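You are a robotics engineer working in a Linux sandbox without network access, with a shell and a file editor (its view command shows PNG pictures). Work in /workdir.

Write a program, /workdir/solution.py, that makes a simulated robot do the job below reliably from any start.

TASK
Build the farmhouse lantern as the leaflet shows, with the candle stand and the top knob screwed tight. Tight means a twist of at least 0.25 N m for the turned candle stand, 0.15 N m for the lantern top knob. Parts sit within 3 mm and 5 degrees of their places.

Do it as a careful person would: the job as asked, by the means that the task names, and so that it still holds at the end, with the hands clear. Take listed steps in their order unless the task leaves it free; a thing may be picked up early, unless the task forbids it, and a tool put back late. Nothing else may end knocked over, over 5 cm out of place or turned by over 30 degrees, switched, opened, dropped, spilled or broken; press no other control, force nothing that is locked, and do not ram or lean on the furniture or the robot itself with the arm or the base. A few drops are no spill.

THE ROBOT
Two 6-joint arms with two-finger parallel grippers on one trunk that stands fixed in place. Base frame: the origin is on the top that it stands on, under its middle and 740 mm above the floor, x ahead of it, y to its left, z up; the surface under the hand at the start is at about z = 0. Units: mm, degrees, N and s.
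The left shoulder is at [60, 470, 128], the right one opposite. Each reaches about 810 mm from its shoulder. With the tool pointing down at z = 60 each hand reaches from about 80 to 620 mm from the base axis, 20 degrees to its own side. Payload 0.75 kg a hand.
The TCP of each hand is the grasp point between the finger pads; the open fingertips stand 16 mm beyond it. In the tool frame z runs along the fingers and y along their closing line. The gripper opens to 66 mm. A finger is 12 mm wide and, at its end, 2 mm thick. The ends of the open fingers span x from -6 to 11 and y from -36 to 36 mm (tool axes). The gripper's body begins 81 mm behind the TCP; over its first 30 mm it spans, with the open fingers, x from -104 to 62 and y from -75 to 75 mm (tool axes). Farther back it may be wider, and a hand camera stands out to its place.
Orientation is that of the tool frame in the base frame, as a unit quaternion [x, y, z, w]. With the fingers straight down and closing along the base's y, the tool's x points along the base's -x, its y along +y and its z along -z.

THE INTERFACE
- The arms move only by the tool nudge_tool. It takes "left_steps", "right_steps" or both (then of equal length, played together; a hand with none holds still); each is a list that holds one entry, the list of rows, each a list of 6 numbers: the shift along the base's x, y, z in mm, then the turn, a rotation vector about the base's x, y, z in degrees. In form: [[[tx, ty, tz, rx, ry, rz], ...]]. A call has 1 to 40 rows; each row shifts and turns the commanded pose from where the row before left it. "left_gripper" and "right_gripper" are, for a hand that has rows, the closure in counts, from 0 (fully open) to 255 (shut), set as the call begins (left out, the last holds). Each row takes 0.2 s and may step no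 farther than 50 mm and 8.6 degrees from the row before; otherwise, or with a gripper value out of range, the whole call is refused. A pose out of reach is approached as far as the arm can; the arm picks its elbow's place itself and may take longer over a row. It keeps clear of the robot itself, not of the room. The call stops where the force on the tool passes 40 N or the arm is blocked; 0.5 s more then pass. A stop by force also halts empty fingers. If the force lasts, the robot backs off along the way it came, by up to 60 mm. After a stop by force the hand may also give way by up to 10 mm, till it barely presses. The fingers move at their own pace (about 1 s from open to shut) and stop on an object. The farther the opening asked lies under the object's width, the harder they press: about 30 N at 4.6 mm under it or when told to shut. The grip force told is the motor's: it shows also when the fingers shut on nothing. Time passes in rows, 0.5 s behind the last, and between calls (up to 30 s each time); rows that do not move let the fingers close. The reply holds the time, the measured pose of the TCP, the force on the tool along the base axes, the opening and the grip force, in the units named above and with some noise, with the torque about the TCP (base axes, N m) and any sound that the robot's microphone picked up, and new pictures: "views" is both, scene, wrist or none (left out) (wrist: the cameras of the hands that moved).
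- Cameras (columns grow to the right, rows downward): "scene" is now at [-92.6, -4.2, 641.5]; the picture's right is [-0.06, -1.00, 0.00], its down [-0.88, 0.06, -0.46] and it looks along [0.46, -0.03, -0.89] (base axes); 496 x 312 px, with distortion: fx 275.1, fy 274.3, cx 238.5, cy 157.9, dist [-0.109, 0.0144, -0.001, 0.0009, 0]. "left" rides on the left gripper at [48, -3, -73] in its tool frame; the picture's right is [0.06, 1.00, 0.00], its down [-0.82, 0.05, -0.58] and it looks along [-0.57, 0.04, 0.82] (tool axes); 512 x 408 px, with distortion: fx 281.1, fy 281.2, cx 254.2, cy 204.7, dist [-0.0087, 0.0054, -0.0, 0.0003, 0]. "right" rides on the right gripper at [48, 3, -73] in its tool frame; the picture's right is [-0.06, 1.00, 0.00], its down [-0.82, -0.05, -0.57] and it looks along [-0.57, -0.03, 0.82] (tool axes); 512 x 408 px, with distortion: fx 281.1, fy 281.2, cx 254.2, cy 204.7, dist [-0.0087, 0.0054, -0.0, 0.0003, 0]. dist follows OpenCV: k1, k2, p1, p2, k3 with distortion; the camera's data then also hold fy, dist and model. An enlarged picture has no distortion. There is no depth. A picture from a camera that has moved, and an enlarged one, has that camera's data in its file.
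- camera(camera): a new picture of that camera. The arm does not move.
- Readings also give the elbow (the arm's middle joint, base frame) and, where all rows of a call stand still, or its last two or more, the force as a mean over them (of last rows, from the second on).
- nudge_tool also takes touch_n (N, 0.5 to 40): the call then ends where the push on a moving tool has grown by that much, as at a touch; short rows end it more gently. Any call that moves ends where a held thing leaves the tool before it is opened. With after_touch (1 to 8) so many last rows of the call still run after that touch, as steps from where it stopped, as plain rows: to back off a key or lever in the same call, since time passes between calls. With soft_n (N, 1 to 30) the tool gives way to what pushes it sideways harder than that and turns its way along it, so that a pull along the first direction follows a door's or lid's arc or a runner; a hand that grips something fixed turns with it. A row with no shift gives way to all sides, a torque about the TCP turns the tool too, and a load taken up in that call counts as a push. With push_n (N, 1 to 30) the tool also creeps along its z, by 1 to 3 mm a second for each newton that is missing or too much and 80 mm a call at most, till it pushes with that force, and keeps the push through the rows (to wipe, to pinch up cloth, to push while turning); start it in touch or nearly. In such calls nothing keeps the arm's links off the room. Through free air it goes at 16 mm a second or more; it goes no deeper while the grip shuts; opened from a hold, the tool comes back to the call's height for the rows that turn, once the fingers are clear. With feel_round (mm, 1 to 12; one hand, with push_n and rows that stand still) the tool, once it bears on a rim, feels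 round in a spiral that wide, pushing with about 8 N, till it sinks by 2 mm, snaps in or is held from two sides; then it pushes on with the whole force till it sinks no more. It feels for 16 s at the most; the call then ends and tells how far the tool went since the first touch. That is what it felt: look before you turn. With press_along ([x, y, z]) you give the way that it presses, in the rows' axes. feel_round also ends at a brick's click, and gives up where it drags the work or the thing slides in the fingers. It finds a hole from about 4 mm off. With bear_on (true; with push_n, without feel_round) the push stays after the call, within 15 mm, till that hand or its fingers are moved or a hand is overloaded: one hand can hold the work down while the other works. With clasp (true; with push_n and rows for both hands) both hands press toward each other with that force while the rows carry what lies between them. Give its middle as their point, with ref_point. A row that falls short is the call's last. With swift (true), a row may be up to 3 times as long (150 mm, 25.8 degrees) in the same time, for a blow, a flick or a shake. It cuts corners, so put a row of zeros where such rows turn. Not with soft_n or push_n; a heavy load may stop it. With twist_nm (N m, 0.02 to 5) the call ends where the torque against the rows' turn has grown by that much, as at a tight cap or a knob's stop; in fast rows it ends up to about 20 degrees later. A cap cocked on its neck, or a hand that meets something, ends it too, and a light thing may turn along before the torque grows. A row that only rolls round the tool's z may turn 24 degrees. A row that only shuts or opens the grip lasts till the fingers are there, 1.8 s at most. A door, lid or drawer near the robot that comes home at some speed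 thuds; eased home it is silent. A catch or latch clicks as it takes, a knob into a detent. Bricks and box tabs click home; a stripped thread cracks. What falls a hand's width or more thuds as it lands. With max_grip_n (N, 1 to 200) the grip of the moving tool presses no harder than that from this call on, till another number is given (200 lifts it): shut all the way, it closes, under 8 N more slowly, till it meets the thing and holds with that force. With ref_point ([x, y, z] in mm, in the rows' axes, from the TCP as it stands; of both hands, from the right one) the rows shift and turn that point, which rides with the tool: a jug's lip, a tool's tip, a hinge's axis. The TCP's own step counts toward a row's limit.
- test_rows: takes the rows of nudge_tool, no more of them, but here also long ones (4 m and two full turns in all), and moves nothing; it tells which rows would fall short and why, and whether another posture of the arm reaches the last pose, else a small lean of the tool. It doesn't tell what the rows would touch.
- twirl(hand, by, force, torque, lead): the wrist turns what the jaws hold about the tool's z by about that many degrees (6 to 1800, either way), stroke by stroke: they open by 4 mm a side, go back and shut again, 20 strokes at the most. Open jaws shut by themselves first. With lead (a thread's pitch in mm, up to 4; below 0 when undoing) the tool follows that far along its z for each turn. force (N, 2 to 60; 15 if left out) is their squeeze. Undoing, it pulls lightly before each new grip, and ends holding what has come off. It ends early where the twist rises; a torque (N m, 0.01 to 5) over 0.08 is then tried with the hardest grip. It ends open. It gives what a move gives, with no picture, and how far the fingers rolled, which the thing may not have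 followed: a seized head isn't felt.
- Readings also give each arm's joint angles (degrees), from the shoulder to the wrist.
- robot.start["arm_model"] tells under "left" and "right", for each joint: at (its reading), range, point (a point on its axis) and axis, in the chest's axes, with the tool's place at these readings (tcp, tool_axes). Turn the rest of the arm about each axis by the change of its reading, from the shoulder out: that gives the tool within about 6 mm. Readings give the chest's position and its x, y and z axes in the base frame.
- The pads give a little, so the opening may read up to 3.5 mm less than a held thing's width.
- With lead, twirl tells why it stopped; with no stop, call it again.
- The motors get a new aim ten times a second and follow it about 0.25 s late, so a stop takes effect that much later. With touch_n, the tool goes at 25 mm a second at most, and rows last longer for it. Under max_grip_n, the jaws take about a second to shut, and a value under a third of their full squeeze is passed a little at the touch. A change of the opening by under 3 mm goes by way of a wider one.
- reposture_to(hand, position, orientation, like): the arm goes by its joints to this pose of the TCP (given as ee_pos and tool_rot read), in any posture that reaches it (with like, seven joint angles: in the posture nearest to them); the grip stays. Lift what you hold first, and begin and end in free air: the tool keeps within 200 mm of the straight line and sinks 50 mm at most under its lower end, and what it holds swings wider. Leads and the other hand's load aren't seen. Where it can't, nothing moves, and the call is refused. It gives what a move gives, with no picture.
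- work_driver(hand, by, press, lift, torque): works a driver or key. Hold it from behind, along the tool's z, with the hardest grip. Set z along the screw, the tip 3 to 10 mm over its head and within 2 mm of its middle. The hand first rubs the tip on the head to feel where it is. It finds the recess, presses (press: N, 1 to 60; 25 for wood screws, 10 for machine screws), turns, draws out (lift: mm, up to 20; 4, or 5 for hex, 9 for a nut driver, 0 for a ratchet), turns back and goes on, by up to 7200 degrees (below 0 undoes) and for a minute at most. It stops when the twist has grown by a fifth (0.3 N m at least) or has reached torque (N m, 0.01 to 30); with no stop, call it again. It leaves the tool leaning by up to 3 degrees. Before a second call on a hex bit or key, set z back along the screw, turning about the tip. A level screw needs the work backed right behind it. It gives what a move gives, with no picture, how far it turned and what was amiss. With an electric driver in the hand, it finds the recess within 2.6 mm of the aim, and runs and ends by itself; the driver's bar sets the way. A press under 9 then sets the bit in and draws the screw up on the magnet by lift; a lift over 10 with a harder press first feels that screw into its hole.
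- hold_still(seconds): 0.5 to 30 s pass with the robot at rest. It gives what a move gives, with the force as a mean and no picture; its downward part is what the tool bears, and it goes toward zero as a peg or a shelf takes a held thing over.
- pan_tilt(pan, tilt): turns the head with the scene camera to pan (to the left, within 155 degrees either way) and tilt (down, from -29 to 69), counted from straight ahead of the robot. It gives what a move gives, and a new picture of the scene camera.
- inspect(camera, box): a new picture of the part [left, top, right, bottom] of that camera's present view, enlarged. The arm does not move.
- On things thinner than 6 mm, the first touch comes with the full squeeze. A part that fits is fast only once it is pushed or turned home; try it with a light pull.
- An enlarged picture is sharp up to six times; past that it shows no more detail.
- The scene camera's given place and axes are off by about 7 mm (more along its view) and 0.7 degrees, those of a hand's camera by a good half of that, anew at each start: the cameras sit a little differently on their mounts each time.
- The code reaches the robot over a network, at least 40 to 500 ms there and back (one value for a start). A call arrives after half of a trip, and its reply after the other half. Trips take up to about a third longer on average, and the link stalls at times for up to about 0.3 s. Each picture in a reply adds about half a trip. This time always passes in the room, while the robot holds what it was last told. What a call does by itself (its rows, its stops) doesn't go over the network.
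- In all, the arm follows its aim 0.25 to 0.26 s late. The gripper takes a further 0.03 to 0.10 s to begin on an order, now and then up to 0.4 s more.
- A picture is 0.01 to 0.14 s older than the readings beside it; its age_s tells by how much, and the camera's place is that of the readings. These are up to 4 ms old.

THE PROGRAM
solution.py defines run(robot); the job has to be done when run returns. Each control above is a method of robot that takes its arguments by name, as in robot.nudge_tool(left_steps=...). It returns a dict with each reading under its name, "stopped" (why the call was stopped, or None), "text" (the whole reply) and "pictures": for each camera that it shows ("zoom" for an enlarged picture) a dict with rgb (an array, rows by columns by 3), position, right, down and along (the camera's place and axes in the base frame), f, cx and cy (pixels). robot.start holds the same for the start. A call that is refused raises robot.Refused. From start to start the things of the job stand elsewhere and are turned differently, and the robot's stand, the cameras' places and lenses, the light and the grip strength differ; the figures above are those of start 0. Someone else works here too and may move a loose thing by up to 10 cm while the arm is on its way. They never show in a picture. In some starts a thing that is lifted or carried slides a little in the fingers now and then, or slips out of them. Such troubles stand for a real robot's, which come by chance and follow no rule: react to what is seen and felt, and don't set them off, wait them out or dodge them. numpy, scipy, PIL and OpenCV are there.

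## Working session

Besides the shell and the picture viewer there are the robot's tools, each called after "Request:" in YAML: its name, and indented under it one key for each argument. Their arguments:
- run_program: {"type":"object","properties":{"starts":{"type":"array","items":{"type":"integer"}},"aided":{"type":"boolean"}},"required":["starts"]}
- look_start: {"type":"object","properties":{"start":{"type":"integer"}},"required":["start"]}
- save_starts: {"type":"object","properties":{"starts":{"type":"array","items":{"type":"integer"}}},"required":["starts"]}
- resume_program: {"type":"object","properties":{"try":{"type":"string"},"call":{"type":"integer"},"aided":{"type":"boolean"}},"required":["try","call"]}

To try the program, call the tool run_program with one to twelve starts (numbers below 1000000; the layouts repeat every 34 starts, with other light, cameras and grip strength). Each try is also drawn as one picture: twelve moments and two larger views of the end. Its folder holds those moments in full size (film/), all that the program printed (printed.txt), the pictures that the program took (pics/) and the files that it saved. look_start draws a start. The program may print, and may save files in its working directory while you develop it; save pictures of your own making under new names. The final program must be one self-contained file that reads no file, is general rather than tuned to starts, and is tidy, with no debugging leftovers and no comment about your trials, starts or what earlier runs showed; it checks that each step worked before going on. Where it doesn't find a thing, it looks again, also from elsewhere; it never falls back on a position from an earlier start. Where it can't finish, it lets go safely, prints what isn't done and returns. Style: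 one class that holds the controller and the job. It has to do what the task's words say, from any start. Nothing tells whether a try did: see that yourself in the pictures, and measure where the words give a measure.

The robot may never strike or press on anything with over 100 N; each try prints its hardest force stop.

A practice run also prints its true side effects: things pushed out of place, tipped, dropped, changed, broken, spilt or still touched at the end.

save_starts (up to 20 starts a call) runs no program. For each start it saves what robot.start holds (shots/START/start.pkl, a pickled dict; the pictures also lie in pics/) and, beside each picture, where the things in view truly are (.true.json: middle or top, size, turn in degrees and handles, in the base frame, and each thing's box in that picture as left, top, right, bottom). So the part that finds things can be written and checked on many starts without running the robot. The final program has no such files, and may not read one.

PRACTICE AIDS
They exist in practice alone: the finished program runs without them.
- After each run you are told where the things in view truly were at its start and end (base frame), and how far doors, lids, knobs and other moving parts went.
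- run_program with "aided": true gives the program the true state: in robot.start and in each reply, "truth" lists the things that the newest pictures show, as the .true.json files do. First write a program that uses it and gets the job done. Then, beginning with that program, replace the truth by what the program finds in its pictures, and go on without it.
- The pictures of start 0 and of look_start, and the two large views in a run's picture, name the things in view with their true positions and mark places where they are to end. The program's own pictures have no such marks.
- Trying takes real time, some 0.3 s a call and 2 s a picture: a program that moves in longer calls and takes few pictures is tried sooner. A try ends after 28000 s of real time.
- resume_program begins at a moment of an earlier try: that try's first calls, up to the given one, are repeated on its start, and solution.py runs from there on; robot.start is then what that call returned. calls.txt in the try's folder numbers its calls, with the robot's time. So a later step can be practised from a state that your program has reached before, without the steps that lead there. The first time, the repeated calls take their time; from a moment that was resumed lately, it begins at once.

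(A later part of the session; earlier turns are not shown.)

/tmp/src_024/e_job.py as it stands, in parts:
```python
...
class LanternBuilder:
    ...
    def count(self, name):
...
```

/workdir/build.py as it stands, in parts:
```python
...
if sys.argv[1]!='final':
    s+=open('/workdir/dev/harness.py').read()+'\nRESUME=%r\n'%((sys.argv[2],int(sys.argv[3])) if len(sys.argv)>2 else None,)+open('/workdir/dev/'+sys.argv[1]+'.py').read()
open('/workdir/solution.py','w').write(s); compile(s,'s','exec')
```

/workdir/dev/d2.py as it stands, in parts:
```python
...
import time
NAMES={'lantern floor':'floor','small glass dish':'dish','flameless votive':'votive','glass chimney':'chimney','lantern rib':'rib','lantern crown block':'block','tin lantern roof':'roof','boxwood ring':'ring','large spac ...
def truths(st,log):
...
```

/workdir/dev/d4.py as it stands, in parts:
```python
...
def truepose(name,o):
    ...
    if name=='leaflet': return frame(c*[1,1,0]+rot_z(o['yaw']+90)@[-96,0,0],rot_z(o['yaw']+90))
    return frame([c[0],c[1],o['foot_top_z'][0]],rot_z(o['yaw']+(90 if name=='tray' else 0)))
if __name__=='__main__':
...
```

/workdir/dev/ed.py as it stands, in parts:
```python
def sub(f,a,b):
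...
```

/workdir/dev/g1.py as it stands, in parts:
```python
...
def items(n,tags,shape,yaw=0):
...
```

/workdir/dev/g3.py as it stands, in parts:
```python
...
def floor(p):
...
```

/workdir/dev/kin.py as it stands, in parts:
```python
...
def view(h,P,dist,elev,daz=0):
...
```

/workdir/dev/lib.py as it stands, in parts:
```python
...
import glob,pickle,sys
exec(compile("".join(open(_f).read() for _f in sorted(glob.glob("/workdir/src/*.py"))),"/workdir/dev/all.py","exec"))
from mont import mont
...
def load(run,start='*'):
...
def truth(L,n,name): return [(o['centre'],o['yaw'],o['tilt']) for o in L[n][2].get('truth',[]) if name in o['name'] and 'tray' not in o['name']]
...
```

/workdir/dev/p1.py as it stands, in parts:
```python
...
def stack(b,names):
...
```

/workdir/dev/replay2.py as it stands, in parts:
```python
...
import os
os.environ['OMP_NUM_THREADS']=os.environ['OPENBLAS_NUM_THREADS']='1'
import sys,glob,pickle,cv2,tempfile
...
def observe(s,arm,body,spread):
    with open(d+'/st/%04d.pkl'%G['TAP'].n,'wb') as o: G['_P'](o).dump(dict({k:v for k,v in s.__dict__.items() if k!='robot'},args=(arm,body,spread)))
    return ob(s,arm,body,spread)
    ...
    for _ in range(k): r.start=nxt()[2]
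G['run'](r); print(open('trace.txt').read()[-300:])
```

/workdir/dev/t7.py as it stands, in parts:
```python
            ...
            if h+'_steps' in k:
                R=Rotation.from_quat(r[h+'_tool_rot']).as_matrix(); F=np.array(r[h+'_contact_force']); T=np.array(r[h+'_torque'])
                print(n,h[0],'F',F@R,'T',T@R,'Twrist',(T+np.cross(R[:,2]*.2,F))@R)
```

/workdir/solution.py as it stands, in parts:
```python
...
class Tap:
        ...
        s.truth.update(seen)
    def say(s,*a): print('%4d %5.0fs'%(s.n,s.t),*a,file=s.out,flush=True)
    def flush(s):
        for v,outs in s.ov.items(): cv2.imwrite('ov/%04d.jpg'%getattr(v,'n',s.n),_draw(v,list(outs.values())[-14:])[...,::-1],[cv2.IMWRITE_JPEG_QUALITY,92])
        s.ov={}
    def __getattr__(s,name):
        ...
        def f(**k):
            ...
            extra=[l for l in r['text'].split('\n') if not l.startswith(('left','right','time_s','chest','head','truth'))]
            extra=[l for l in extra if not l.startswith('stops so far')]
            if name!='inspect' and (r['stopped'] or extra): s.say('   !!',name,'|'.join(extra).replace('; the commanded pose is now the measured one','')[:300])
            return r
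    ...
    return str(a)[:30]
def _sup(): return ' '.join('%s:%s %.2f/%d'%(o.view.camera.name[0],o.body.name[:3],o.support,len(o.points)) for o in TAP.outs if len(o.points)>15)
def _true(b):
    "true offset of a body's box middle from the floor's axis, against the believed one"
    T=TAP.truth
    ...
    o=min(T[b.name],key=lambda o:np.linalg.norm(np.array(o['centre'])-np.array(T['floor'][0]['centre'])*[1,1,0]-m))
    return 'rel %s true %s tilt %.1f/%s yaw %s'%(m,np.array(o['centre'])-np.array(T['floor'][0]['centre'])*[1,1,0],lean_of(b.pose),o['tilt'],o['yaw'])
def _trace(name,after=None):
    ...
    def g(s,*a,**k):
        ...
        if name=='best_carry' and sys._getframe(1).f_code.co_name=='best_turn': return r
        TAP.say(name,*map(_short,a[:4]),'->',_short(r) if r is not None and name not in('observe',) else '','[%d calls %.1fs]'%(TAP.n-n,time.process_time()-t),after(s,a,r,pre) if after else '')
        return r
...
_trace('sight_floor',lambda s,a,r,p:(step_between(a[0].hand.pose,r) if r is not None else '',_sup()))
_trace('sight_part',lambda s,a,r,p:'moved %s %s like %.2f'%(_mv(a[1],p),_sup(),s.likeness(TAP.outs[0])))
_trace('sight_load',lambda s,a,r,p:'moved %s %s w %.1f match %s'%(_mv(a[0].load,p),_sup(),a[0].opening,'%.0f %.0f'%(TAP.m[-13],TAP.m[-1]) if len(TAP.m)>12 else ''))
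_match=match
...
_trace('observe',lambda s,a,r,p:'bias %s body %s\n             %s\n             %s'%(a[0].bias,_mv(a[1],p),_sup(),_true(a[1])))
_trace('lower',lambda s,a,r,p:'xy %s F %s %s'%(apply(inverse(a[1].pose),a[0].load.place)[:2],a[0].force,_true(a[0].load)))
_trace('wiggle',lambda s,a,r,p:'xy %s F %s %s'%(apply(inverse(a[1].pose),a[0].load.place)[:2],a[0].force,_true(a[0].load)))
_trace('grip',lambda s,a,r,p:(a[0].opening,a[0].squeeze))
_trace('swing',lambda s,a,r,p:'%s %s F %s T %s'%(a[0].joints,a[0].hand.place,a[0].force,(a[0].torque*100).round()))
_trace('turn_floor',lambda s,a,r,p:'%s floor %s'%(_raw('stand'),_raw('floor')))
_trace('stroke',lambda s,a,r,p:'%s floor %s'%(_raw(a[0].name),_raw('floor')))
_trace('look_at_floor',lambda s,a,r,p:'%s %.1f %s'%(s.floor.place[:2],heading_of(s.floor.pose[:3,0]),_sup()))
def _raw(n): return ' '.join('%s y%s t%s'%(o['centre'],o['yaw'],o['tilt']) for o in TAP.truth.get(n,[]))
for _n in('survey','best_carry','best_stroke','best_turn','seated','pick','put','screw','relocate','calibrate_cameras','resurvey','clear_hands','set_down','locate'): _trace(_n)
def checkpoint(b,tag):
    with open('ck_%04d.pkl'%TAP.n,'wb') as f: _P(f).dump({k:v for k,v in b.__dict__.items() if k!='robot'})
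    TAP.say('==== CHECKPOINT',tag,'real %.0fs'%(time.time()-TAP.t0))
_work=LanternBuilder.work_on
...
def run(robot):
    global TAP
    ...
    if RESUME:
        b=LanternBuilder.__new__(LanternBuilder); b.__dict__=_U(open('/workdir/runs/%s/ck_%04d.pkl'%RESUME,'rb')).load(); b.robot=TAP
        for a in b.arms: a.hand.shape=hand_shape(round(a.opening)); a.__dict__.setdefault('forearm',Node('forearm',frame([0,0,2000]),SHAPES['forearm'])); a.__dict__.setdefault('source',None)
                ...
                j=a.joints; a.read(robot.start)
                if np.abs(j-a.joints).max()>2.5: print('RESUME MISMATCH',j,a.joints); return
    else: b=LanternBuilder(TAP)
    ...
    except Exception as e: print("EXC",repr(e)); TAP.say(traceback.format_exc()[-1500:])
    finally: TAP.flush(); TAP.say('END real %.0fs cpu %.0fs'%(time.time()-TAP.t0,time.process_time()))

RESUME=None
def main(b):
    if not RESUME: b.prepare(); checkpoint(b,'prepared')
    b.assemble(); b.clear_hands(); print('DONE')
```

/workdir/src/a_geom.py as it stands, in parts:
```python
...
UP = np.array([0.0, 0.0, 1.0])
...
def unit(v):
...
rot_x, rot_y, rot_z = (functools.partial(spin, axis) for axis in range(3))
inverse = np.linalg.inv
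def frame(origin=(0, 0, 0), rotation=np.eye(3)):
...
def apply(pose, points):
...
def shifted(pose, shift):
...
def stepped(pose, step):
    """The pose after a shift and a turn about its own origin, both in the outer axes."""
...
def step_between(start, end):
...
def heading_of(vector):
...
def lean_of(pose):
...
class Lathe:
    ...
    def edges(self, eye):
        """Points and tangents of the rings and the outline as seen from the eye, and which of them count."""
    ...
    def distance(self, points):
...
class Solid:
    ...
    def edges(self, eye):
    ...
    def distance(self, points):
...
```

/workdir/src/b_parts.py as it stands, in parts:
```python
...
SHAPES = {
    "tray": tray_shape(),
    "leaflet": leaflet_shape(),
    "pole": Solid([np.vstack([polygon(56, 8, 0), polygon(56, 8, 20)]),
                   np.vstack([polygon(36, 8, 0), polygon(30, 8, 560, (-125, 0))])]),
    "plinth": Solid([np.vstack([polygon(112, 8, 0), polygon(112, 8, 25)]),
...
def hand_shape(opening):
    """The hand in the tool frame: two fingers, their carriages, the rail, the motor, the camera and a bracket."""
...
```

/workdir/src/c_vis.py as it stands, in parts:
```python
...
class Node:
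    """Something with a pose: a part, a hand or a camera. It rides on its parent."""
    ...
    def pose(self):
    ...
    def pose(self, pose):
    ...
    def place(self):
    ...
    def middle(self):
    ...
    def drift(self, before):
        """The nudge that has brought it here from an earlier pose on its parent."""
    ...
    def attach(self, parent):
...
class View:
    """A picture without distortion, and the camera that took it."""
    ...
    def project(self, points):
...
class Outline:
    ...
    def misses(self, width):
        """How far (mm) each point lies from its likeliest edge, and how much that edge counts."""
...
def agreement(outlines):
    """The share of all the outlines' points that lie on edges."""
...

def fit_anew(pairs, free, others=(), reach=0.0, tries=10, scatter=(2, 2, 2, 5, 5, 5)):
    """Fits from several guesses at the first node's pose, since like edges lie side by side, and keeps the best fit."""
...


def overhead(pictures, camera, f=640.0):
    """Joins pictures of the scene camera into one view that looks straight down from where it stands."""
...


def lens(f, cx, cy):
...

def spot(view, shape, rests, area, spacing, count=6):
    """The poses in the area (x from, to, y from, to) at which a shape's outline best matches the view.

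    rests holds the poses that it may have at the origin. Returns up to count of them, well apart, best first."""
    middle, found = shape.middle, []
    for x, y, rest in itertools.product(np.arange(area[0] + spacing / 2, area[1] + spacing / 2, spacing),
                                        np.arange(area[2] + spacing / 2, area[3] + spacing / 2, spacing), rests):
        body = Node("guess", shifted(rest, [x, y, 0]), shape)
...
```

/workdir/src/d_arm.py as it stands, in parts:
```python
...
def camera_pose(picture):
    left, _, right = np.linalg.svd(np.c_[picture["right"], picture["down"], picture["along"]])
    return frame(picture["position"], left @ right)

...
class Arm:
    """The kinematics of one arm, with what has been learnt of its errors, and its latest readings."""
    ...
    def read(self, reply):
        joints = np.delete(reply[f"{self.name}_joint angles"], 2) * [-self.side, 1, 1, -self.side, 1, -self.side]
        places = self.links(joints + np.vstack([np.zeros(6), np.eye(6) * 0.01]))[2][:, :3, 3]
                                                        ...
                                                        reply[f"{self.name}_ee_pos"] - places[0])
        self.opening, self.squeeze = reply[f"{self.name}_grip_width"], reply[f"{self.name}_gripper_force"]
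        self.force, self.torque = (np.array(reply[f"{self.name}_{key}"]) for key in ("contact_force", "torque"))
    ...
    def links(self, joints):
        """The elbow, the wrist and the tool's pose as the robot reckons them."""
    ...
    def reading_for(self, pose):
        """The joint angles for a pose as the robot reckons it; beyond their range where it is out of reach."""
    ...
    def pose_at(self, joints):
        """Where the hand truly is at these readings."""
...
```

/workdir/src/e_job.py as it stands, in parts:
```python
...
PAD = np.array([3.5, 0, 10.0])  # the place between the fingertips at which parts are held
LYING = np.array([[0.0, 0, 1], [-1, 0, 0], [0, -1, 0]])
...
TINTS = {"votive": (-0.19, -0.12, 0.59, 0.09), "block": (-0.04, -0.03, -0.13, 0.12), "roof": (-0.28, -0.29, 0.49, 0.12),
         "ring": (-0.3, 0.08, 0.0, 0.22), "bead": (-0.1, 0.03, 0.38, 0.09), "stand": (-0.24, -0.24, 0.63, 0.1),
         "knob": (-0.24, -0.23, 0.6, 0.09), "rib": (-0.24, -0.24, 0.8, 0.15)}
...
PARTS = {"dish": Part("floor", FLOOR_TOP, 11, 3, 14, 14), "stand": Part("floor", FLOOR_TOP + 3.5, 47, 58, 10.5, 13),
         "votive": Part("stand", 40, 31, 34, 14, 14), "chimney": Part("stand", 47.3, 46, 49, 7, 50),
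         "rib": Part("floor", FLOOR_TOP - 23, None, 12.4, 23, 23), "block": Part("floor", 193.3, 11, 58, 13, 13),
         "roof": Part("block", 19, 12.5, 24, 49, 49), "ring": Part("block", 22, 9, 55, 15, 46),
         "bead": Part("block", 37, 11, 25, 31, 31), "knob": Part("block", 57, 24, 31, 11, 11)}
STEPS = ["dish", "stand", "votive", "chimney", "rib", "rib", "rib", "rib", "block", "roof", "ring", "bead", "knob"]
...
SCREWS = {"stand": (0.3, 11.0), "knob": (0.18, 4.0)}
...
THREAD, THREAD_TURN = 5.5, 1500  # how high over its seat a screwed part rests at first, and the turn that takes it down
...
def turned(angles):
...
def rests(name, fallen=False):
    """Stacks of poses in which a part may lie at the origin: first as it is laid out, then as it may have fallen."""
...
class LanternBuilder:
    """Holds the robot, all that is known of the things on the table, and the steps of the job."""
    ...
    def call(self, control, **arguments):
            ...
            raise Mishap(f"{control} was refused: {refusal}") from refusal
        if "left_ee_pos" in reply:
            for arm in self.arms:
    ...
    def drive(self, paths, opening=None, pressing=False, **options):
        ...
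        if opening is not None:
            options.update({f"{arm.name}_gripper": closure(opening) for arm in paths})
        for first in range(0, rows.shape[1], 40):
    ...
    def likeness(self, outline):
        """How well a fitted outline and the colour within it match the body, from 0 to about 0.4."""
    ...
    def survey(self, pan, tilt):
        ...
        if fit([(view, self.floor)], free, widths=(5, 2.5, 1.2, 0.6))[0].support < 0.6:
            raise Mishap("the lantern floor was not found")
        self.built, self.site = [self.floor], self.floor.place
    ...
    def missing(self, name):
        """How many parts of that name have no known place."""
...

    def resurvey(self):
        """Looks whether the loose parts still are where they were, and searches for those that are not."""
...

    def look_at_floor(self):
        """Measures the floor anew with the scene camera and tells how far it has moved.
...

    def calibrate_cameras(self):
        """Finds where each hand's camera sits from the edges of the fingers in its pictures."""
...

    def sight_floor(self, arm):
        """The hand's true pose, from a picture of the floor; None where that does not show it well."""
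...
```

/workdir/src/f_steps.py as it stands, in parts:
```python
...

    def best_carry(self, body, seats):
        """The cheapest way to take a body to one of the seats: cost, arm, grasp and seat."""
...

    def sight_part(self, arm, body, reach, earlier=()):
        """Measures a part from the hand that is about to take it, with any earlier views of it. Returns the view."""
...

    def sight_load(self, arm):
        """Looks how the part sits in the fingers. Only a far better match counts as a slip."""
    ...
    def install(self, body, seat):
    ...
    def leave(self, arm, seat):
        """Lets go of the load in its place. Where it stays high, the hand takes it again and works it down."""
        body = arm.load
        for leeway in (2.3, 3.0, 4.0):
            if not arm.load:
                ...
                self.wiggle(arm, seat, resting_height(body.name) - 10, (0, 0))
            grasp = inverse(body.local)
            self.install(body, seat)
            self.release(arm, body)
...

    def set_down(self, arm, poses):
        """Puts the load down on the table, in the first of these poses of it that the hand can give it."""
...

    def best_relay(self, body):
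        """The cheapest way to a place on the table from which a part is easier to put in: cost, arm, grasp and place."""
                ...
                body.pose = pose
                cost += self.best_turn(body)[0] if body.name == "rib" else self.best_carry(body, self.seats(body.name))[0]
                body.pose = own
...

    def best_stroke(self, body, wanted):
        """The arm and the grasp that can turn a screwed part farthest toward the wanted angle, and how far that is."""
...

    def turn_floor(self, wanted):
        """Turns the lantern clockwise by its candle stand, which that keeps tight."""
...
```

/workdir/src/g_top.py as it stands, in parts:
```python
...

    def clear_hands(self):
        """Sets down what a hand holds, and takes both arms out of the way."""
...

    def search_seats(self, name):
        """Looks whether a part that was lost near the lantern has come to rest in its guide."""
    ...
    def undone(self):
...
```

```bash
cd /workdir && cp -r src /tmp/src_025 && python3 - <<'E'
import sys; sys.path.insert(0,'dev')
from ed import *
sub('c','def spot(view, shape, rests, area, spacing, count=6):','def spot(view, shape, poses, area, spacing, count=6):')
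sub('c','    rests holds the poses that it may have at the origin. Returns','    poses holds those that it may have at the origin. Returns')
sub('c','np.arange(area[2] + spacing / 2, area[3] + spacing / 2, spacing), rests):','np.arange(area[2] + spacing / 2, area[3] + spacing / 2, spacing), poses):')
sub('f','''        body = arm.load
        for leeway in (2.3, 3.0, 4.0):''','''        body, grasp = arm.load, inverse(arm.load.local)
        for leeway in (2.3, 3.0, 4.0):''')
sub('f','''            grasp = inverse(body.local)
            self.install(body, seat)''','''            self.install(body, seat)''')
E
cat > dev/harness.py <<'E'

# ================================================================ development harness
import os, pickle, time, sys, glob, traceback, resource
np.set_printoptions(precision=1, suppress=True, linewidth=200)
CAP=2900
_NAMES={'lantern floor':'floor','small glass dish':'dish','flameless votive':'votive','glass chimney':'chimney','lantern rib':'rib','lantern crown block':'block','tin lantern roof':'roof','boxwood ring':'ring','large spacer bead':'bead','turned candle stand':'stand','lantern top knob':'knob','lantern rib tray':'tray','lantern parts tray':'tray','lantern leaflet':'leaflet'}
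class _P(pickle.Pickler):
    def persistent_id(s,o):
        if isinstance(o,type) and o.__name__ in('Node','Arm','View'): return ('c',o.__name__)
        if isinstance(o,(Lathe,Solid)): return ('s',next((k for k,v in SHAPES.items() if v is o),None))
class _U(pickle.Unpickler):
    def persistent_load(s,p): return globals()[p[1]] if p[0]=='c' else SHAPES.get(p[1])
def _draw(view,outs):
    im=view.rgb.copy()
    for o in outs:
        if not len(o.points): continue
        px=view.project(apply(o.body.pose,o.points))[0] if not hasattr(o,'px') else o.px
        for (u,v),w in zip(px,o.w): cv2.circle(im,(int(np.clip(u,-9,9999)*16),int(np.clip(v,-9,9999)*16)),11,(0,255,0) if w>.3 else (255,0,0),-1,cv2.LINE_AA,4)
    return im
class Tap:
    def __init__(s,robot,n=0):
        s.r=robot; s.start=robot.start; s.n=n; s.f=open('log.pkl','wb'); s.t=robot.start.get('time_s',0); s.truth={}; s.ov={}; s.last=robot.start
        s.out=open('trace.txt','w'); os.makedirs('ov',exist_ok=True); os.makedirs('st',exist_ok=True); s.dump('start',{},robot.start); s.t0=time.time(); s.b=None; s.m=[]; s.outs=[]
    def dump(s,name,k,r):
        q=dict(r); q['pictures']={c:{**p,'rgb':cv2.imencode('.png',p['rgb'],[cv2.IMWRITE_PNG_COMPRESSION,1])[1]} for c,p in r['pictures'].items()}
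        pickle.dump((s.n,name,k,q),s.f); s.f.flush()
        seen={}
        for o in r.get('truth') or []: seen.setdefault(_NAMES.get(o['name'],o['name']),[]).append(o)
        s.truth.update(seen)
    def say(s,*a): print('%4d %5.0fs'%(s.n,s.t),*a,file=s.out,flush=True)
    def flush(s):
        for v,outs in s.ov.items(): cv2.imwrite('ov/%04d.jpg'%getattr(v,'n',s.n),_draw(v,list(outs.values())[-14:])[...,::-1],[cv2.IMWRITE_JPEG_QUALITY,92])
        s.ov={}
    def __getattr__(s,name):
        if name=='Refused': return s.r.Refused
        def f(**k):
            if time.time()-s.t0>CAP: raise TimeoutError('cap')
            if name!='inspect': s.flush()
            r=getattr(s.r,name)(**k); s.n+=1; s.t=r.get('time_s',s.t); s.dump(name,k,r)
            if 'left_ee_pos' in r: s.last=r
            extra=[l for l in r['text'].split('\n') if not l.startswith(('left','right','time_s','chest','head','truth'))]
            extra=[l for l in extra if l and not l.startswith('stops so far')]
            if name!='inspect' and (r['stopped'] or extra): s.say('   !!',name,'|'.join(extra).replace('; the commanded pose is now the measured one','')[:300])
            return r
        return f
_fit=fit
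def fit(pairs,free,*a,**k):
    outs=_fit(pairs,free,*a,**k)
    if sys._getframe(1).f_code.co_name=='fit_anew' and len(a)>2 and a[2][0]>1: return outs
    for o in outs:
        if len(o.points):
            o.px=o.view.project(apply(o.body.pose,o.points))[0]; o.w=o.misses(.5)[1] if o.found is not None else np.zeros(len(o.px))
            TAP.ov.setdefault(o.view,{})[o.body]=o
    TAP.outs=outs
    return outs
_vinit=View.__init__
def _vi(s,*a): _vinit(s,*a); s.n=TAP.n
View.__init__=_vi
def _short(a):
    if isinstance(a,(Arm,Node)): return a.name
    if isinstance(a,np.floating): return '%.2f'%a
    if isinstance(a,np.ndarray): return str(a[:3,3]) if a.shape==(4,4) else str(a) if a.size<=8 else 'arr'
    if isinstance(a,(list,tuple)): return '('+','.join(map(_short,a[:6]))+')'
    if isinstance(a,float): return '%.2f'%a
    if isinstance(a,(View,dict,Outline)): return '.'
    return str(a)[:30]
def _sup(): return ' '.join('%s:%s %.2f/%d'%(o.view.camera.name[0],o.body.name[:3],np.mean(o.w>.3),len(o.points)) for o in TAP.outs if len(o.points)>15)
def _true(b):
    "true offset of a body's box middle from the floor's axis, against the believed one"
    T=TAP.truth
    if b is None or b.name not in T or 'floor' not in T: return ''
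    c=b.shape.corners; m=apply(b.pose,(c.min(0)+c.max(0))/2)-TAP.b.floor.place
    o=min(T[b.name],key=lambda o:np.linalg.norm(np.array(o['centre'])-np.array(T['floor'][0]['centre'])*[1,1,0]-m))
    return 'rel %s true %s tilt %.1f/%s yaw %s'%(m,np.array(o['centre'])-np.array(T['floor'][0]['centre'])*[1,1,0],lean_of(b.pose),o['tilt'],o['yaw'])
def _state(b,path):
    with open(path,'wb') as f: _P(f).dump({k:v for k,v in b.__dict__.items() if k!='robot'})
def _trace(name,after=None):
    f=getattr(LanternBuilder,name,None)
    if f is None: return
    def g(s,*a,**k):
        t=time.process_time(); n=TAP.n; pre={x:x.local for x in s.bodies}
        if name in('observe','resurvey','sight_part','sight_load','review','work_on'): _state(s,'st/%04d.pkl'%n if name!='work_on' else 'st/w%04d.pkl'%n)
        try: r=f(s,*a,**k)
        except Mishap as e: TAP.say(name,*map(_short,a),'MISHAP',e,_sup() if name in('sight_part','look_at_floor') else ''); raise
        if name in('best_carry','best_turn') and sys._getframe(1).f_code.co_name in('best_turn','best_relay'): return r
        TAP.say(name,*map(_short,a[:4]),'->',_short(r) if r is not None and name not in('observe','glimpse') else '','[%d calls %.1fs]'%(TAP.n-n,time.process_time()-t),after(s,a,r,pre) if after else '')
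        return r
    setattr(LanternBuilder,name,g)
def _mv(b,pre): return b.drift(pre[b]) if b in pre else ''
def _loose(s,*_): return ' '.join('%s%s/%.0f'%(x.name[:4],x.middle.round(),lean_of(x.pose)) for x in s.loose)+' MISSING '+str([n for n in PARTS if s.missing(n)])
_trace('travel',lambda s,a,r,p:a[0].joints)
_trace('settle',lambda s,a,r,p:step_between(a[1],a[0].hand.pose))
_trace('sight_floor',lambda s,a,r,p:(step_between(a[0].hand.pose,r) if r is not None else '',_sup()))
_trace('sight_part',lambda s,a,r,p:'moved %s %s like %.2f'%(_mv(a[1],p),_sup(),s.likeness(TAP.outs[0])))
_trace('sight_load',lambda s,a,r,p:'moved %s %s w %.1f'%(_mv(a[0].load,p),_sup(),a[0].opening))
_trace('observe',lambda s,a,r,p:'agree %.2f bias %s body %s\n             %s\n             %s'%(agreement(r),a[0].bias,_mv(a[1],p),_sup(),_true(a[1])))
_trace('lower',lambda s,a,r,p:'xy %s F %s %s'%(apply(inverse(a[1].pose),a[0].load.place)[:2],a[0].force,_true(a[0].load)))
_trace('wiggle',lambda s,a,r,p:'xy %s F %s %s'%(apply(inverse(a[1].pose),a[0].load.place)[:2],a[0].force,_true(a[0].load)))
_trace('grip',lambda s,a,r,p:(a[0].opening,a[0].squeeze))
_trace('swing',lambda s,a,r,p:'%s %s F %s T %s'%(a[0].joints,a[0].hand.place,a[0].force,(a[0].torque*100).round()))
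_trace('turn_floor',lambda s,a,r,p:'%s floor %s'%(_raw('stand'),_raw('floor')))
_trace('stroke',lambda s,a,r,p:'wound %.0f %s floor %s'%(s.wound[a[0].name],_raw(a[0].name),_raw('floor')))
_trace('look_at_floor',lambda s,a,r,p:'%s %.1f %s'%(s.floor.place[:2],heading_of(s.floor.pose[:3,0]),_sup()))
_trace('glimpse',lambda s,a,r,p:'support %.2f strength %.2f n %d'%(r.support,r.strength,len(r.points)))
_trace('search',lambda s,a,r,p:'' if r[1] is None else '%s lean %.0f | %s'%(r[1].middle,lean_of(r[1].pose),_raw(a[1])))
_trace('seated',lambda s,a,r,p:'%s lean %.1f'%((inverse(a[1].pose)@a[0].pose)[:3,3],lean_of(inverse(a[1].pose)@a[0].pose)))
def _raw(n): return ' '.join('%s y%s t%s'%(o['centre'],o['yaw'],o['tilt']) for o in TAP.truth.get(n,[]))
for _n in('survey','resurvey','scout'): _trace(_n,_loose)
for _n in('best_carry','best_stroke','best_turn','best_relay','pick','put','screw','calibrate_cameras','clear_hands','set_down','shows','examine','review','search_seats','recover','lose','work_on'): _trace(_n)
def checkpoint(b,tag):
    _state(b,'ck_%04d.pkl'%TAP.n)
    TAP.say('==== CHECKPOINT',tag,'real %.0fs cpu %.0fs'%(time.time()-TAP.t0,time.process_time()))
_work=LanternBuilder.work_on
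def _w(b,name):
    n=len(b.undone()); _work(b,name)
    if len(b.undone())<n or name in SCREWS: checkpoint(b,name)
LanternBuilder.work_on=_w
def run(robot):
    global TAP
    TAP=Tap(robot,RESUME[1] if RESUME else 0)
    if RESUME:
        b=LanternBuilder.__new__(LanternBuilder); b.__dict__=_U(open('/workdir/runs/%s/ck_%04d.pkl'%RESUME,'rb')).load(); b.robot=TAP
        for a in b.arms: a.hand.shape=hand_shape(round(a.opening))
        if 'left_ee_pos' in robot.start:
            for a in b.arms:
                j=a.joints; a.read(robot.start)
                if np.abs(j-a.joints).max()>2.5: print('RESUME MISMATCH',j,a.joints); return
    else: b=LanternBuilder(TAP)
    TAP.b=b
    try: main(b)
    except Exception as e: print("EXC",repr(e)); TAP.say(traceback.format_exc()[-1500:])
    finally: TAP.flush(); TAP.say('END real %.0fs cpu %.0fs rss %.0f MB'%(time.time()-TAP.t0,time.process_time(),resource.getrusage(0).ru_maxrss/1024))
E
cat > dev/x5.py <<'E'
def main(b):
    b.build(); print('undone',b.undone())
E
cat > dev/toy.py <<'E'
"toy world: python3 toy.py LAYOUT SEED SLIP [devmain]; output in runs/9NN_startLAYOUT"
import os,sys,json,glob,pickle
os.environ["OMP_NUM_THREADS"]=os.environ["OPENBLAS_NUM_THREADS"]="1"
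K,SEED,SLIP=int(sys.argv[1]),int(sys.argv[2]),float(sys.argv[3])
_src="".join(open(f).read() for f in sorted(glob.glob("/workdir/src/*.py")))+open('/workdir/dev/harness.py').read()+'\nRESUME=None\n'+open('/workdir/dev/%s.py'%(sys.argv[4] if len(sys.argv)>4 else 'x5')).read()
D='/workdir/runs/%d_start%d'%(900+SEED,K); os.system('rm -rf %s; mkdir -p %s'%(D,D)); os.chdir(D); open('all.py','w').write(_src)
exec(compile(_src,D+'/all.py','exec'))
cv2.setNumThreads(1)
def truepose(name,o):
    c=np.array(o['centre'])
    if name=='rib':
        R=rot_z(o['yaw']+90)@LYING; return frame(c*[1,1,0]+[0,0,12]-R@[-28.5,0,100],R)
    if name=='leaflet': return frame(c*[1,1,0]+rot_z(o['yaw']+90)@[-96,0,0],rot_z(o['yaw']+90))
    return frame([c[0],c[1],o['foot_top_z'][0]],rot_z(o['yaw']+(90 if name=='tray' else 0)))
@functools.lru_cache(None)
def faces(sh):
    Q=[]
    if isinstance(sh,Lathe):
        a=np.linspace(0,2*np.pi,37); P=np.array([np.c_[r*np.cos(a),r*np.sin(a),0*a+z] for r,z in sh.profile])
        for i in range(len(P)):
            j=(i+1)%len(P)
            if sh.profile[i,0]+sh.profile[j,0]>0:
                for k in range(36):
                    m=a[k]+np.pi/36; nr,nz=sh.normals[i]; Q.append((np.array([P[i,k],P[i,k+1],P[j,k+1],P[j,k]]),[nr*np.cos(m),nr*np.sin(m),nz]))
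        return np.array([q for q,n in Q]),np.array([n for q,n in Q])
    for p in sh.pieces:
        h=ConvexHull(p)
        for t,e in zip(h.simplices,h.equations): Q.append((p[t[[0,1,2,2]]],e[:3]))
    q,n=np.array([q for q,n in Q]),np.array([n for q,n in Q])
    for t in sh.turned: q,n=np.vstack([q,faces(t)[0]]),np.vstack([n,faces(t)[1]])
    return q,n
def colour(name):
    if name in TINTS: a,b,l=np.array(TINTS[name][:3])+[.25,.25,np.log(105)]; return np.exp(np.array([a,0,-b])-(a-b)/3+l)
    return {'floor':np.exp(np.array([.25,0,-.25]))*105,'tray':np.array([60,70,90.]),'leaflet':np.array([230,230,230.])}.get(name,np.array([25,25,25.]))
class Toy:
    class Refused(Exception): pass
    def __init__(s):
        s.start=st=pickle.load(open(f'/workdir/shots/{K}/start.pkl','rb')); s.rng=np.random.default_rng(SEED); T={}; s.t=0
        for f in glob.glob(f'/workdir/shots/{K}/pics/*.true.json'):
            J=json.load(open(f)); J=J if isinstance(J,list) else J.get('things',J)
            for o in J: T[(o['name'],round(o['centre'][1]/20))]=o
        s.B=[Node(_NAMES[o['name']],truepose(_NAMES[o['name']],o),SHAPES[_NAMES[o['name']]]) for o in T.values()]
        s.floor=s.get('floor'); s.arms=[Arm(n,st) for n in('left','right')]; s.wound=collections.Counter(); s.turning=None
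        for a in s.arms: a.errors=a.errors+s.rng.normal(size=15)*Arm.ERROR_SPREAD*np.r_[[.6]*6,[.3]*6,0,0,0]; a.cmd=a.links(a.joints)[2]; a.held=None; s.setarm(a)
        s.scene=Node('scene',camera_pose(st['pictures']['scene']))
        print('missing in layout',[n for n in PARTS if sum(b.name==n for b in s.B)<STEPS.count(n)])
    def get(s,n): return next((b for b in s.B if b.name==n),None)
    def setarm(s,a):
        j=a.reading_for(a.cmd)
        if np.isfinite(j).all(): a.joints=j
        a.hand.pose=a.pose_at(a.joints); a.hand.shape=hand_shape(round(a.opening))
    def seat(s,b):
        P=PARTS[b.name]; sup=s.get(P.support)
        if sup is None or (sup is not s.floor and sup.parent is None): return None
        S=[sup.pose@frame(P.seat*UP)] if b.name!='rib' else sup.pose@turned([0,90,180,270])@frame([74,0,P.seat])
        for p in S:
            o=inverse(p)@b.pose
            if np.hypot(*o[:2,3])<3 and o[2,3]<P.entry+1 and lean_of(o)<10: return sup,p,o
    def rest(s,b): return THREAD*(1-s.wound[b.name]/1480)*(b.name in SCREWS)
    def letgo(s,a,fall=False):
        b,a.held=a.held,None
        if s.turning: s.turning=None; return
        st=s.seat(b)
        if st: b.attach(st[0]); b.pose=st[1]@frame(s.rest(b)*UP,rot_z(np.round(heading_of(st[2][:3,0])/90)*90)); return
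        m=b.middle; b.attach(None)
        if fall:
            R=rests(b.name,True); R=[r for r in R if lean_of(r[0])<170]; R=R[s.rng.integers(len(R))]; p=R[s.rng.integers(len(R))]
            for i in range(99):
                q=m*[1,1,0]+s.rng.normal(size=3)*[1,1,0]*(25+2*i); b.pose=shifted(p,q)
                g=4*any((np.abs(apply(inverse(t.pose),q)[:2])<[150,130]).all() for t in s.B if t.name=='tray'); b.pose=shifted(b.pose,g*UP); c=apply(b.pose,b.shape.cloud)
                if all(o.shape.distance(apply(inverse(o.pose),c)).min()>3 for o in s.B if o is not b): break
            TAP.say('   TOY dropped',b.name,b.middle,lean_of(b.pose))
        else:
            p=min(np.concatenate([turned(range(0,360,2))@r[0] for r in rests(b.name,True)]),key=lambda p:np.abs(p[:3,:3]-b.pose[:3,:3]).sum())
            g=4*any((np.abs(apply(inverse(t.pose),m)[:2])<[150,130]).all() for t in s.B if t.name=='tray'); b.pose=shifted(p,m*[1,1,0]+g*UP); TAP.say('   TOY set',b.name,m,b.middle,lean_of(b.pose))
    def reply(s,stopped=None,pics={}):
        r={'stopped':stopped,'text':stopped or '','time_s':s.t,'pictures':pics}
        for a in s.arms:
            n=a.name; r.update({n+'_joint angles':np.insert(a.joints*[-a.side,1,1,-a.side,1,-a.side],2,0),n+'_ee_pos':a.links(a.joints)[2][:3,3],n+'_grip_width':a.opening,n+'_gripper_force':0,n+'_contact_force':[0,0,0],n+'_torque':[0,0,0]})
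        inv={v:k for k,v in _NAMES.items()}
        r['truth']=[{'name':inv[b.name],'centre':apply(b.pose,(b.shape.corners.min(0)+b.shape.corners.max(0))/2).round().tolist(),'yaw':round(heading_of(b.pose[:3,0])),'tilt':round(lean_of(b.pose))} for b in s.B]
        return r
    def nudge_tool(s,twist_nm=None,touch_n=None,**k):
        stopped=None
        for a in s.arms:
            if a.name+'_steps' not in k: continue
            rows=np.array(k[a.name+'_steps'][0]); assert 0<len(rows)<=40 and np.isfinite(rows).all()
            if np.linalg.norm(rows[:,:3],axis=1).max()>50 or np.linalg.norm(rows[:,3:],axis=1).max()>8.6: raise s.Refused('long row')
            g=k.get(a.name+'_gripper')
            if g is not None:
                w=(255-g)*66/255
                if a.held and w>a.opening: s.letgo(a)
                if not a.held:
                    if g==255:
                        line=apply(a.hand.pose,PAD+np.linspace(-.5,.5,67)[:,None]*[0,a.opening,0]); c=[(b.shape.distance(apply(inverse(b.pose),line))<1).sum() for b in s.B if b.name in PARTS]
                        if max(c):
                            b=a.held=[b for b in s.B if b.name in PARTS][np.argmax(c)]; w=PARTS[b.name].width-1.5
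                            if b.name in SCREWS and b.parent: s.turning=b
                            else: b.attach(a.hand)
                    a.opening=w
            for row in rows:
                before=a.hand.pose; a.cmd=stepped(a.cmd,row); s.setarm(a); b=a.held
                if b and s.turning:
                    d=-step_between(before,a.hand.pose)[5]; free=min(d,1480-s.wound[b.name]); s.wound[b.name]+=free
                    b.local=frame((PARTS[b.name].seat+s.rest(b))*UP)
                    if d>free+.5:
                        if twist_nm: stopped='the twist grew'; break
                        s.floor.pose=s.floor.pose@frame(rotation=rot_z(free-d))
                elif b:
                    st=s.seat(b)
                    if st and st[2][2,3]<s.rest(b):
                        keep=a.cmd; a.cmd=shifted(a.cmd,(s.rest(b)-st[2][2,3])*UP); s.setarm(a); a.cmd=keep
                    elif s.rng.random()<SLIP*np.linalg.norm(row[:3])/500: s.letgo(a,True); a.opening=0; stopped='the held thing left the tool'; break
                P=apply(a.hand.pose,a.hand.shape.cloud)
                for o in s.B:
                    if o is not a.held and np.linalg.norm(o.middle-a.hand.place)<o.size+250:
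                        d=o.shape.distance(apply(inverse(o.pose),P)).min()
                        if d<-2.5 and s.t>getattr(s,'last',0): s.last=s.t; TAP.say('   TOY HIT',a.name,o.name,round(d,1))
            if stopped: a.cmd=a.links(a.joints)[2]
        s.t+=.5+.2*len(rows)
        return s.reply(stopped)
    def pan_tilt(s,pan,tilt):
        s.scene.pose=frame([-86.8,0,647],rot_z(pan)@rot_y(tilt)@np.array([[0,0,1],[-1,0,0],[0,-1,0.]])); p=s.scene.pose
        return s.reply(None,{'scene':{**s.start['pictures']['scene'],'position':p[:3,3]+[3,-2,6],'right':p[:3,0],'down':p[:3,1],'along':p[:3,2]}})
    def inspect(s,camera,box):
        w=s.start['pictures'][camera]; cam=s.scene if camera=='scene' else s.arms[camera=='right'].camera; H,W=w['rgb'].shape[:2]; s.t+=.4
        c=cv2.undistortPoints(np.array(box,float).reshape(2,1,2),lens(w['f'],w['cx'],w['cy']),np.array(w['dist'],float)).reshape(2,2)
        f=W/(c[1,0]-c[0,0]); cx,cy=-c[0]*f; im=np.full((2*H,2*W,3),(120,125,120),np.uint8); E=inverse(cam.pose); items=[]
        for b in s.B+[a.hand for a in s.arms]:
            M=E@b.pose; m=apply(M,b.shape.middle)
            if m[2]>b.size+20 and (np.abs(m[:2]/m[2]*f+[cx-W/2,cy-H/2])>[W/2,H/2]+b.size*1.6*f/(m[2]-b.size)).any(): continue
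            if getattr(b.shape,'clear',0):
                p,t,v=b.shape.edges(apply(inverse(b.pose),cam.place)); q=apply(M,np.stack([p[v]-2*t[v],p[v]+2*t[v]],1)); ok=q[...,2].min(1)>15; q=q[ok]
                items+=[(d,px,(200,205,205)) for d,px in zip(np.linalg.norm(q.mean(1),axis=1),q[...,:2]/q[...,2:]*f)]; continue
            q,n=faces(b.shape); sh=.62+.38*(n@b.pose[:3,:3].T)@unit([-.45,.3,.85]); q=apply(M,q); n=n@M[:3,:3].T; ok=((q[:,0]*n).sum(1)<0)&(q[...,2].min(1)>8)
            if b.name=='rib' and s.seat(b): ok&=apply(cam.pose,q)[...,2].max(1)>34
            d=np.linalg.norm(q.mean(1),axis=1)+{'leaflet':3000,'tray':2000}.get(b.name,0)+(1000*(np.arange(len(q))<28) if b.name=='floor' else 0)
            items+=list(zip(d[ok],q[ok][...,:2]/q[ok][...,2:]*f,np.clip(sh[ok,None]*colour(b.name),0,255).tolist()))
            if b.name=='floor':
                q=apply(M,b.shape.lines[24:40,0].reshape(4,4,3)); items+=[(900,x[:,:2]/x[:,2:]*f,(30,22,15)) for x in q if x[:,2].min()>10]
        for d,px,col in sorted(items,key=lambda i:-i[0]):
            px=np.clip((px+[cx+.25,cy+.25])*32,-1e6,1e6).astype(np.int32)
            cv2.fillConvexPoly(im,px,col,8,4) if len(px)>2 else cv2.polylines(im,[px],False,col,2,8,4)
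        im=cv2.resize(im,(W,H),interpolation=cv2.INTER_AREA)
        return {'stopped':None,'text':'','pictures':{'zoom':{'rgb':im,'f':f,'cx':cx,'cy':cy}}}
LanternBuilder.calibrate_cameras=lambda s:None
W=Toy(); run(W)
print('world:',' '.join('%s:%s'%(b.name,'in' if b.parent else 'OUT') for b in W.B if b.name in PARTS),dict(W.wound),'t %.0f cpu %.0f'%(W.t,time.process_time()))
E
ls shots; (timeout 560 python3 dev/toy.py 4 0 0 > /tmp/toy4.txt 2>&1 &  timeout 560 python3 dev/toy.py 5 1 0.35 > /tmp/toy5.txt 2>&1 & sleep 75; cat /tmp/toy4.txt /tmp/toy5.txt; tail -n 25 runs/900_start4/trace.txt | cut -c1-220)
```

```text
0
1
10
11
12
13
14
15
16
2
3
4
5
6
7
8
9
 201   422s lower right votive 2 0.06 -> 1.88 [2 calls 0.5s] xy [ 0. -0.] F [0 0 0] rel [  0.    0.1 102.9] true [  0.   0. 103.] tilt 0.0/0 yaw -178
 203   424s sight_load right ->  [1 calls 0.5s] moved [-0.  -0.   0.  -0.1  0.  -0. ] r:vot 0.95/104 w 32.5
 203   424s lower right votive -5.00 0.15 -> 0.19 [2 calls 0.6s] xy [0.1 0. ] F [0 0 0] rel [ -0.    0.  101.2] true [  0.   0. 101.] tilt 0.0/1 yaw -178
 204   426s grip right 44 ->  [1 calls 0.0s] (44.0, 0)
 208   428s observe right votive (1,1,2,2,2,1) ->  [3 calls 0.9s] agree 0.82 bias [1.  0.7 0.2 0.1 0.1 0. ] body [-0.1 -0.1  0.4  0.  -0.1 -0. ]
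             r:flo 0.97/196 s:flo 0.79/58 r:dis 0.93/101 r:dis 0.71/167 s:dis 0.82/61 r:sta 0.88/217 r:sta 0.85/243 s:sta 0.91/33 r:vot 0.81/139 r:vot 0.83/139
             rel [ -0.1  -0.  101.4] true [  0.   0. 101.] tilt 0.1/0 yaw 179
 208   428s shows right votive -> True [3 calls 0.9s] 
 208   428s seated votive votive 2.30 -> True [0 calls 0.0s] [0.1 0.1 0.4] lean 0.1
 208   428s put right votive ->  [22 calls 4.6s] 
 208   428s work_on votive ->  [31 calls 6.3s] 
 208   428s ==== CHECKPOINT votive real 71s cpu 68s
 209   428s look_at_floor -> 1.12 [1 calls 0.1s] [308.2  56.5] -0.5 s:flo 0.92/206 s:sta 0.94/35
 209   428s best_carry chimney (chimney) -> (0.19,left,[ 1.   3.6 55.9],chimney) [0 calls 0.4s] 
 211   438s travel right [-20.3 -36.4 102.5   3.6 104.5 -19.1] ->  [2 calls 0.2s] [-20.3 -36.4 102.5   3.6 104.5 -19.1]
 212   445s travel left [-78.8  28.1  81.2 -28.2  37.4  43.1] 66 ->  [3 calls 0.3s] [-78.8  28.1  81.2 -28.2  37.4  43.1]
 213   445s sight_part left chimney 20 -> . [1 calls 0.2s] moved [-1.   1.3  1.1 -0.1  0.1 -0. ] l:chi 1.00/334 like 0.42
 214   448s settle left [ 118.  -159.2   75.4] 2.50 ->  [1 calls 0.0s] [ 0.  0.  0. -0.  0.  0.]
 215   448s sight_part left chimney 4 (.) -> . [1 calls 0.2s] moved [-0.  -0.1 -0.6  0.2  0.1 -0. ] l:chi 0.99/326 like 0.42
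 216   450s settle left [ 114.2 -174.4   56.4] 1.50 ->  [1 calls 0.0s] [-0.  0. -0.  0.  0. -0.]
 217   452s grip left 0 ->  [1 calls 0.0s] (47.5, 0)
 217   452s pick left chimney [ 1.   3.6 55.9] ->  [8 calls 0.8s] 
 219   454s sight_load left ->  [1 calls 0.5s] moved [ 0.  0.  0. -0.  0.  0.] l:chi 0.95/310 w 47.5
 220   459s travel left [-44.8   7.3  92.4 -39.   64.6  73.3] ->  [1 calls 0.2s] [-44.8   7.3  92.4 -39.   64.6  73.3]
 221   459s look_at_floor -> 0.13 [1 calls 0.2s] [308.2  56.6] -0.4 s:flo 0.73/384 s:sta 0.36/269
```

```bash
cd /workdir && sleep 150; cat /tmp/toy4.txt /tmp/toy5.txt; grep -E 'CHECK|MISHAP|TOY|END|Trace|Error' runs/900_start4/trace.txt | cut -c1-200 | head -40; echo; grep -E 'CHECK|MISHAP|TOY|END|Trace|Error|recover|resurvey|review|examine|scout' runs/901_start5/trace.txt | cut -c1-200 | head -60
```

```text
  72   152s    TOY HIT right floor -7.1
  79   158s ==== CHECKPOINT dish real 36s cpu 33s
 114   200s ==== CHECKPOINT stand real 47s cpu 44s
 166   357s    TOY HIT left stand -2.7
 177   382s ==== CHECKPOINT stand real 65s cpu 61s
 208   428s ==== CHECKPOINT votive real 71s cpu 68s
 244   480s ==== CHECKPOINT chimney real 82s cpu 77s
 273   520s ==== CHECKPOINT rib real 95s cpu 90s
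 279   536s    TOY HIT left stand -3.8
 280   538s turn_floor 45 MISHAP the fingers did not get hold of the stand 
 280   538s work_on rib MISHAP the fingers did not get hold of the stand 
 280   538s    TOY HIT left stand -2.8
 281   539s    TOY HIT left stand -3.2
 316   584s    TOY HIT left stand -3.8
 317   586s turn_floor 60 MISHAP the fingers did not get hold of the stand 
 317   586s work_on rib MISHAP the fingers did not get hold of the stand 
 318   587s    TOY HIT left stand -3.4
 353   633s    TOY HIT left stand -3.5
 354   635s turn_floor 60 MISHAP the fingers did not get hold of the stand 
 354   635s work_on rib MISHAP the fingers did not get hold of the stand 
 355   636s    TOY HIT left stand -3.3
 390   682s    TOY HIT left stand -3.8
 391   684s turn_floor 60 MISHAP the fingers did not get hold of the stand 
 391   684s work_on rib MISHAP the fingers did not get hold of the stand 
 392   685s    TOY HIT left stand -3.4
 427   730s    TOY HIT left stand -3.5
 428   732s turn_floor 60 MISHAP the fingers did not get hold of the stand 
 428   732s work_on rib MISHAP the fingers did not get hold of the stand 
 428   732s    TOY HIT left stand -4.0
 465   781s    TOY HIT right rib -3.0
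 466   783s turn_floor 60 MISHAP the fingers did not get hold of the stand 
 466   783s work_on rib MISHAP the fingers did not get hold of the stand 
 466   783s    TOY HIT right stand -3.2
 467   784s    TOY HIT right stand -2.5

  48   105s scout ->  [0 calls 0.0s] rib[337. 407.   8.]/90 rib[332. 454.   8.]/90 rib[330. 314.   8.]/90 rib[325. 362.   8.]/90 stan[ 415. -325.   31.]/0 roof[ 312. -273.   13.]/0 bloc[ 362. -164.   
  58   121s    TOY dropped dish [461.3  -1.9   8. ] 0.0
  59   127s travel right [ 64.1  41.1  55.6  11.2  66.8 -30.2] MISHAP the dish slipped out of the fingers 
  59   127s put right dish MISHAP the dish slipped out of the fingers 
  59   127s work_on dish MISHAP the dish slipped out of the fingers 
  61   133s review ->  [1 calls 0.1s] 
  74   133s resurvey ->  [12 calls 3.2s] rib[337. 407.   8.]/90 rib[332. 454.   8.]/90 rib[330. 314.   8.]/90 rib[325. 362.   8.]/90 stan[ 415. -325.   31.]/0 roof[ 312. -273.   13.]/0 bloc[ 362. -164
  74   133s scout ->  [0 calls 0.0s] rib[337. 407.   8.]/90 rib[332. 454.   8.]/90 rib[330. 314.   8.]/90 rib[325. 362.   8.]/90 stan[ 415. -325.   31.]/0 roof[ 312. -273.   13.]/0 bloc[ 362. -164.   
  74   133s recover ->  [15 calls 3.6s] 
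  96   169s    TOY HIT left floor -6.7
 103   175s ==== CHECKPOINT dish real 38s cpu 37s
 139   221s ==== CHECKPOINT stand real 49s cpu 49s
 188   378s    TOY HIT left stand -2.7
 203   406s ==== CHECKPOINT stand real 63s cpu 62s
 233   448s ==== CHECKPOINT votive real 71s cpu 70s
 268   496s ==== CHECKPOINT chimney real 83s cpu 81s
 298   541s ==== CHECKPOINT rib real 95s cpu 92s
 304   559s    TOY HIT right stand -3.5
 305   561s turn_floor 30 MISHAP the fingers did not get hold of the stand 
 305   561s work_on rib MISHAP the fingers did not get hold of the stand 
 306   562s    TOY HIT right stand -3.3
 317   583s examine stand -> True [6 calls 2.5s] 
 323   593s examine votive -> True [5 calls 2.0s] 
 330   602s examine rib -> True [5 calls 2.0s] 
 330   602s review ->  [22 calls 8.7s] 
 342   602s resurvey ->  [12 calls 1.4s] rib[337. 407.   8.]/90 rib[332. 454.   8.]/90 rib[325. 362.   8.]/90 roof[ 312. -273.   13.]/0 bloc[ 362. -164.   14.]/0 ring[ 627. -241.    6.]/0 knob[220. 53
 342   602s scout ->  [0 calls 0.0s] rib[337. 407.   8.]/90 rib[332. 454.   8.]/90 rib[325. 362.   8.]/90 roof[ 312. -273.   13.]/0 bloc[ 362. -164.   14.]/0 ring[ 627. -241.    6.]/0 knob[220. 538.  
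 342   602s recover ->  [37 calls 10.2s] 
 347   618s    TOY HIT right stand -3.5
 348   620s turn_floor 30 MISHAP the fingers did not get hold of the stand 
 348   620s work_on rib MISHAP the fingers did not get hold of the stand 
 349   621s    TOY HIT right stand -3.3
 360   641s examine votive -> True [5 calls 1.7s] 
 367   650s examine rib -> True [5 calls 1.7s] 
 367   650s review ->  [16 calls 5.1s] 
 379   650s resurvey ->  [12 calls 1.2s] rib[337. 407.   8.]/90 rib[332. 454.   8.]/90 rib[325. 362.   8.]/90 roof[ 312. -273.   13.]/0 bloc[ 362. -164.   14.]/0 ring[ 627. -241.    6.]/0 knob[220. 53
 379   650s scout ->  [0 calls 0.0s] rib[337. 407.   8.]/90 rib[332. 454.   8.]/90 rib[325. 362.   8.]/90 roof[ 312. -273.   13.]/0 bloc[ 362. -164.   14.]/0 ring[ 627. -241.    6.]/0 knob[220. 538.  
 379   650s recover ->  [31 calls 6.8s] 
 383   664s    TOY HIT left stand -3.8
 384   666s turn_floor 90 MISHAP the fingers did not get hold of the stand 
 384   666s work_on rib MISHAP the fingers did not get hold of the stand 
 384   666s    TOY HIT left stand -3.2
 385   667s    TOY HIT left stand -2.7
 397   688s examine votive -> True [6 calls 2.3s] 
 404   697s examine rib -> True [5 calls 2.1s] 
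 404   697s review ->  [17 calls 6.7s] 
 416   697s resurvey ->  [12 calls 1.6s] rib[337. 407.   8.]/90 rib[332. 454.   8.]/90 rib[325. 362.   8.]/90 roof[ 312. -273.   13.]/0 bloc[ 362. -164.   14.]/0 ring[ 627. -241.    6.]/0 knob[220. 53
 416   697s scout ->  [0 calls 0.0s] rib[337. 407.   8.]/90 rib[332. 454.   8.]/90 rib[325. 362.   8.]/90 roof[ 312. -273.   13.]/0 bloc[ 362. -164.   14.]/0 ring[ 627. -241.    6.]/0 knob[220. 538.  
 416   697s recover ->  [32 calls 9.4s] 
 421   713s    TOY HIT right stand -3.5
 422   715s turn_floor 90 MISHAP the fingers did not get hold of the stand 
 422   715s work_on rib MISHAP the fingers did not get hold of the stand 
 422   715s    TOY HIT right stand -4.0
 434   736s examine votive -> True [5 calls 2.0s] 
 441   745s examine rib -> True [5 calls 2.1s] 
 441   745s review ->  [16 calls 6.2s] 
 453   745s resurvey ->  [12 calls 1.6s] rib[337. 407.   8.]/90 rib[332. 454.   8.]/90 rib[325. 362.   8.]/90 roof[ 312. -273.   13.]/0 bloc[ 362. -164.   14.]/0 ring[ 627. -241.    6.]/0 knob[220. 53
 453   745s scout ->  [0 calls 0.0s] rib[337. 407.   8.]/90 rib[332. 454.   8.]/90 rib[325. 362.   8.]/90 roof[ 312. -273.   13.]/0 bloc[ 362. -164.   14.]/0 ring[ 627. -241.    6.]/0 knob[220. 538.  
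 453   745s recover ->  [31 calls 9.7s] 
 457   759s    TOY HIT left stand -3.8
```

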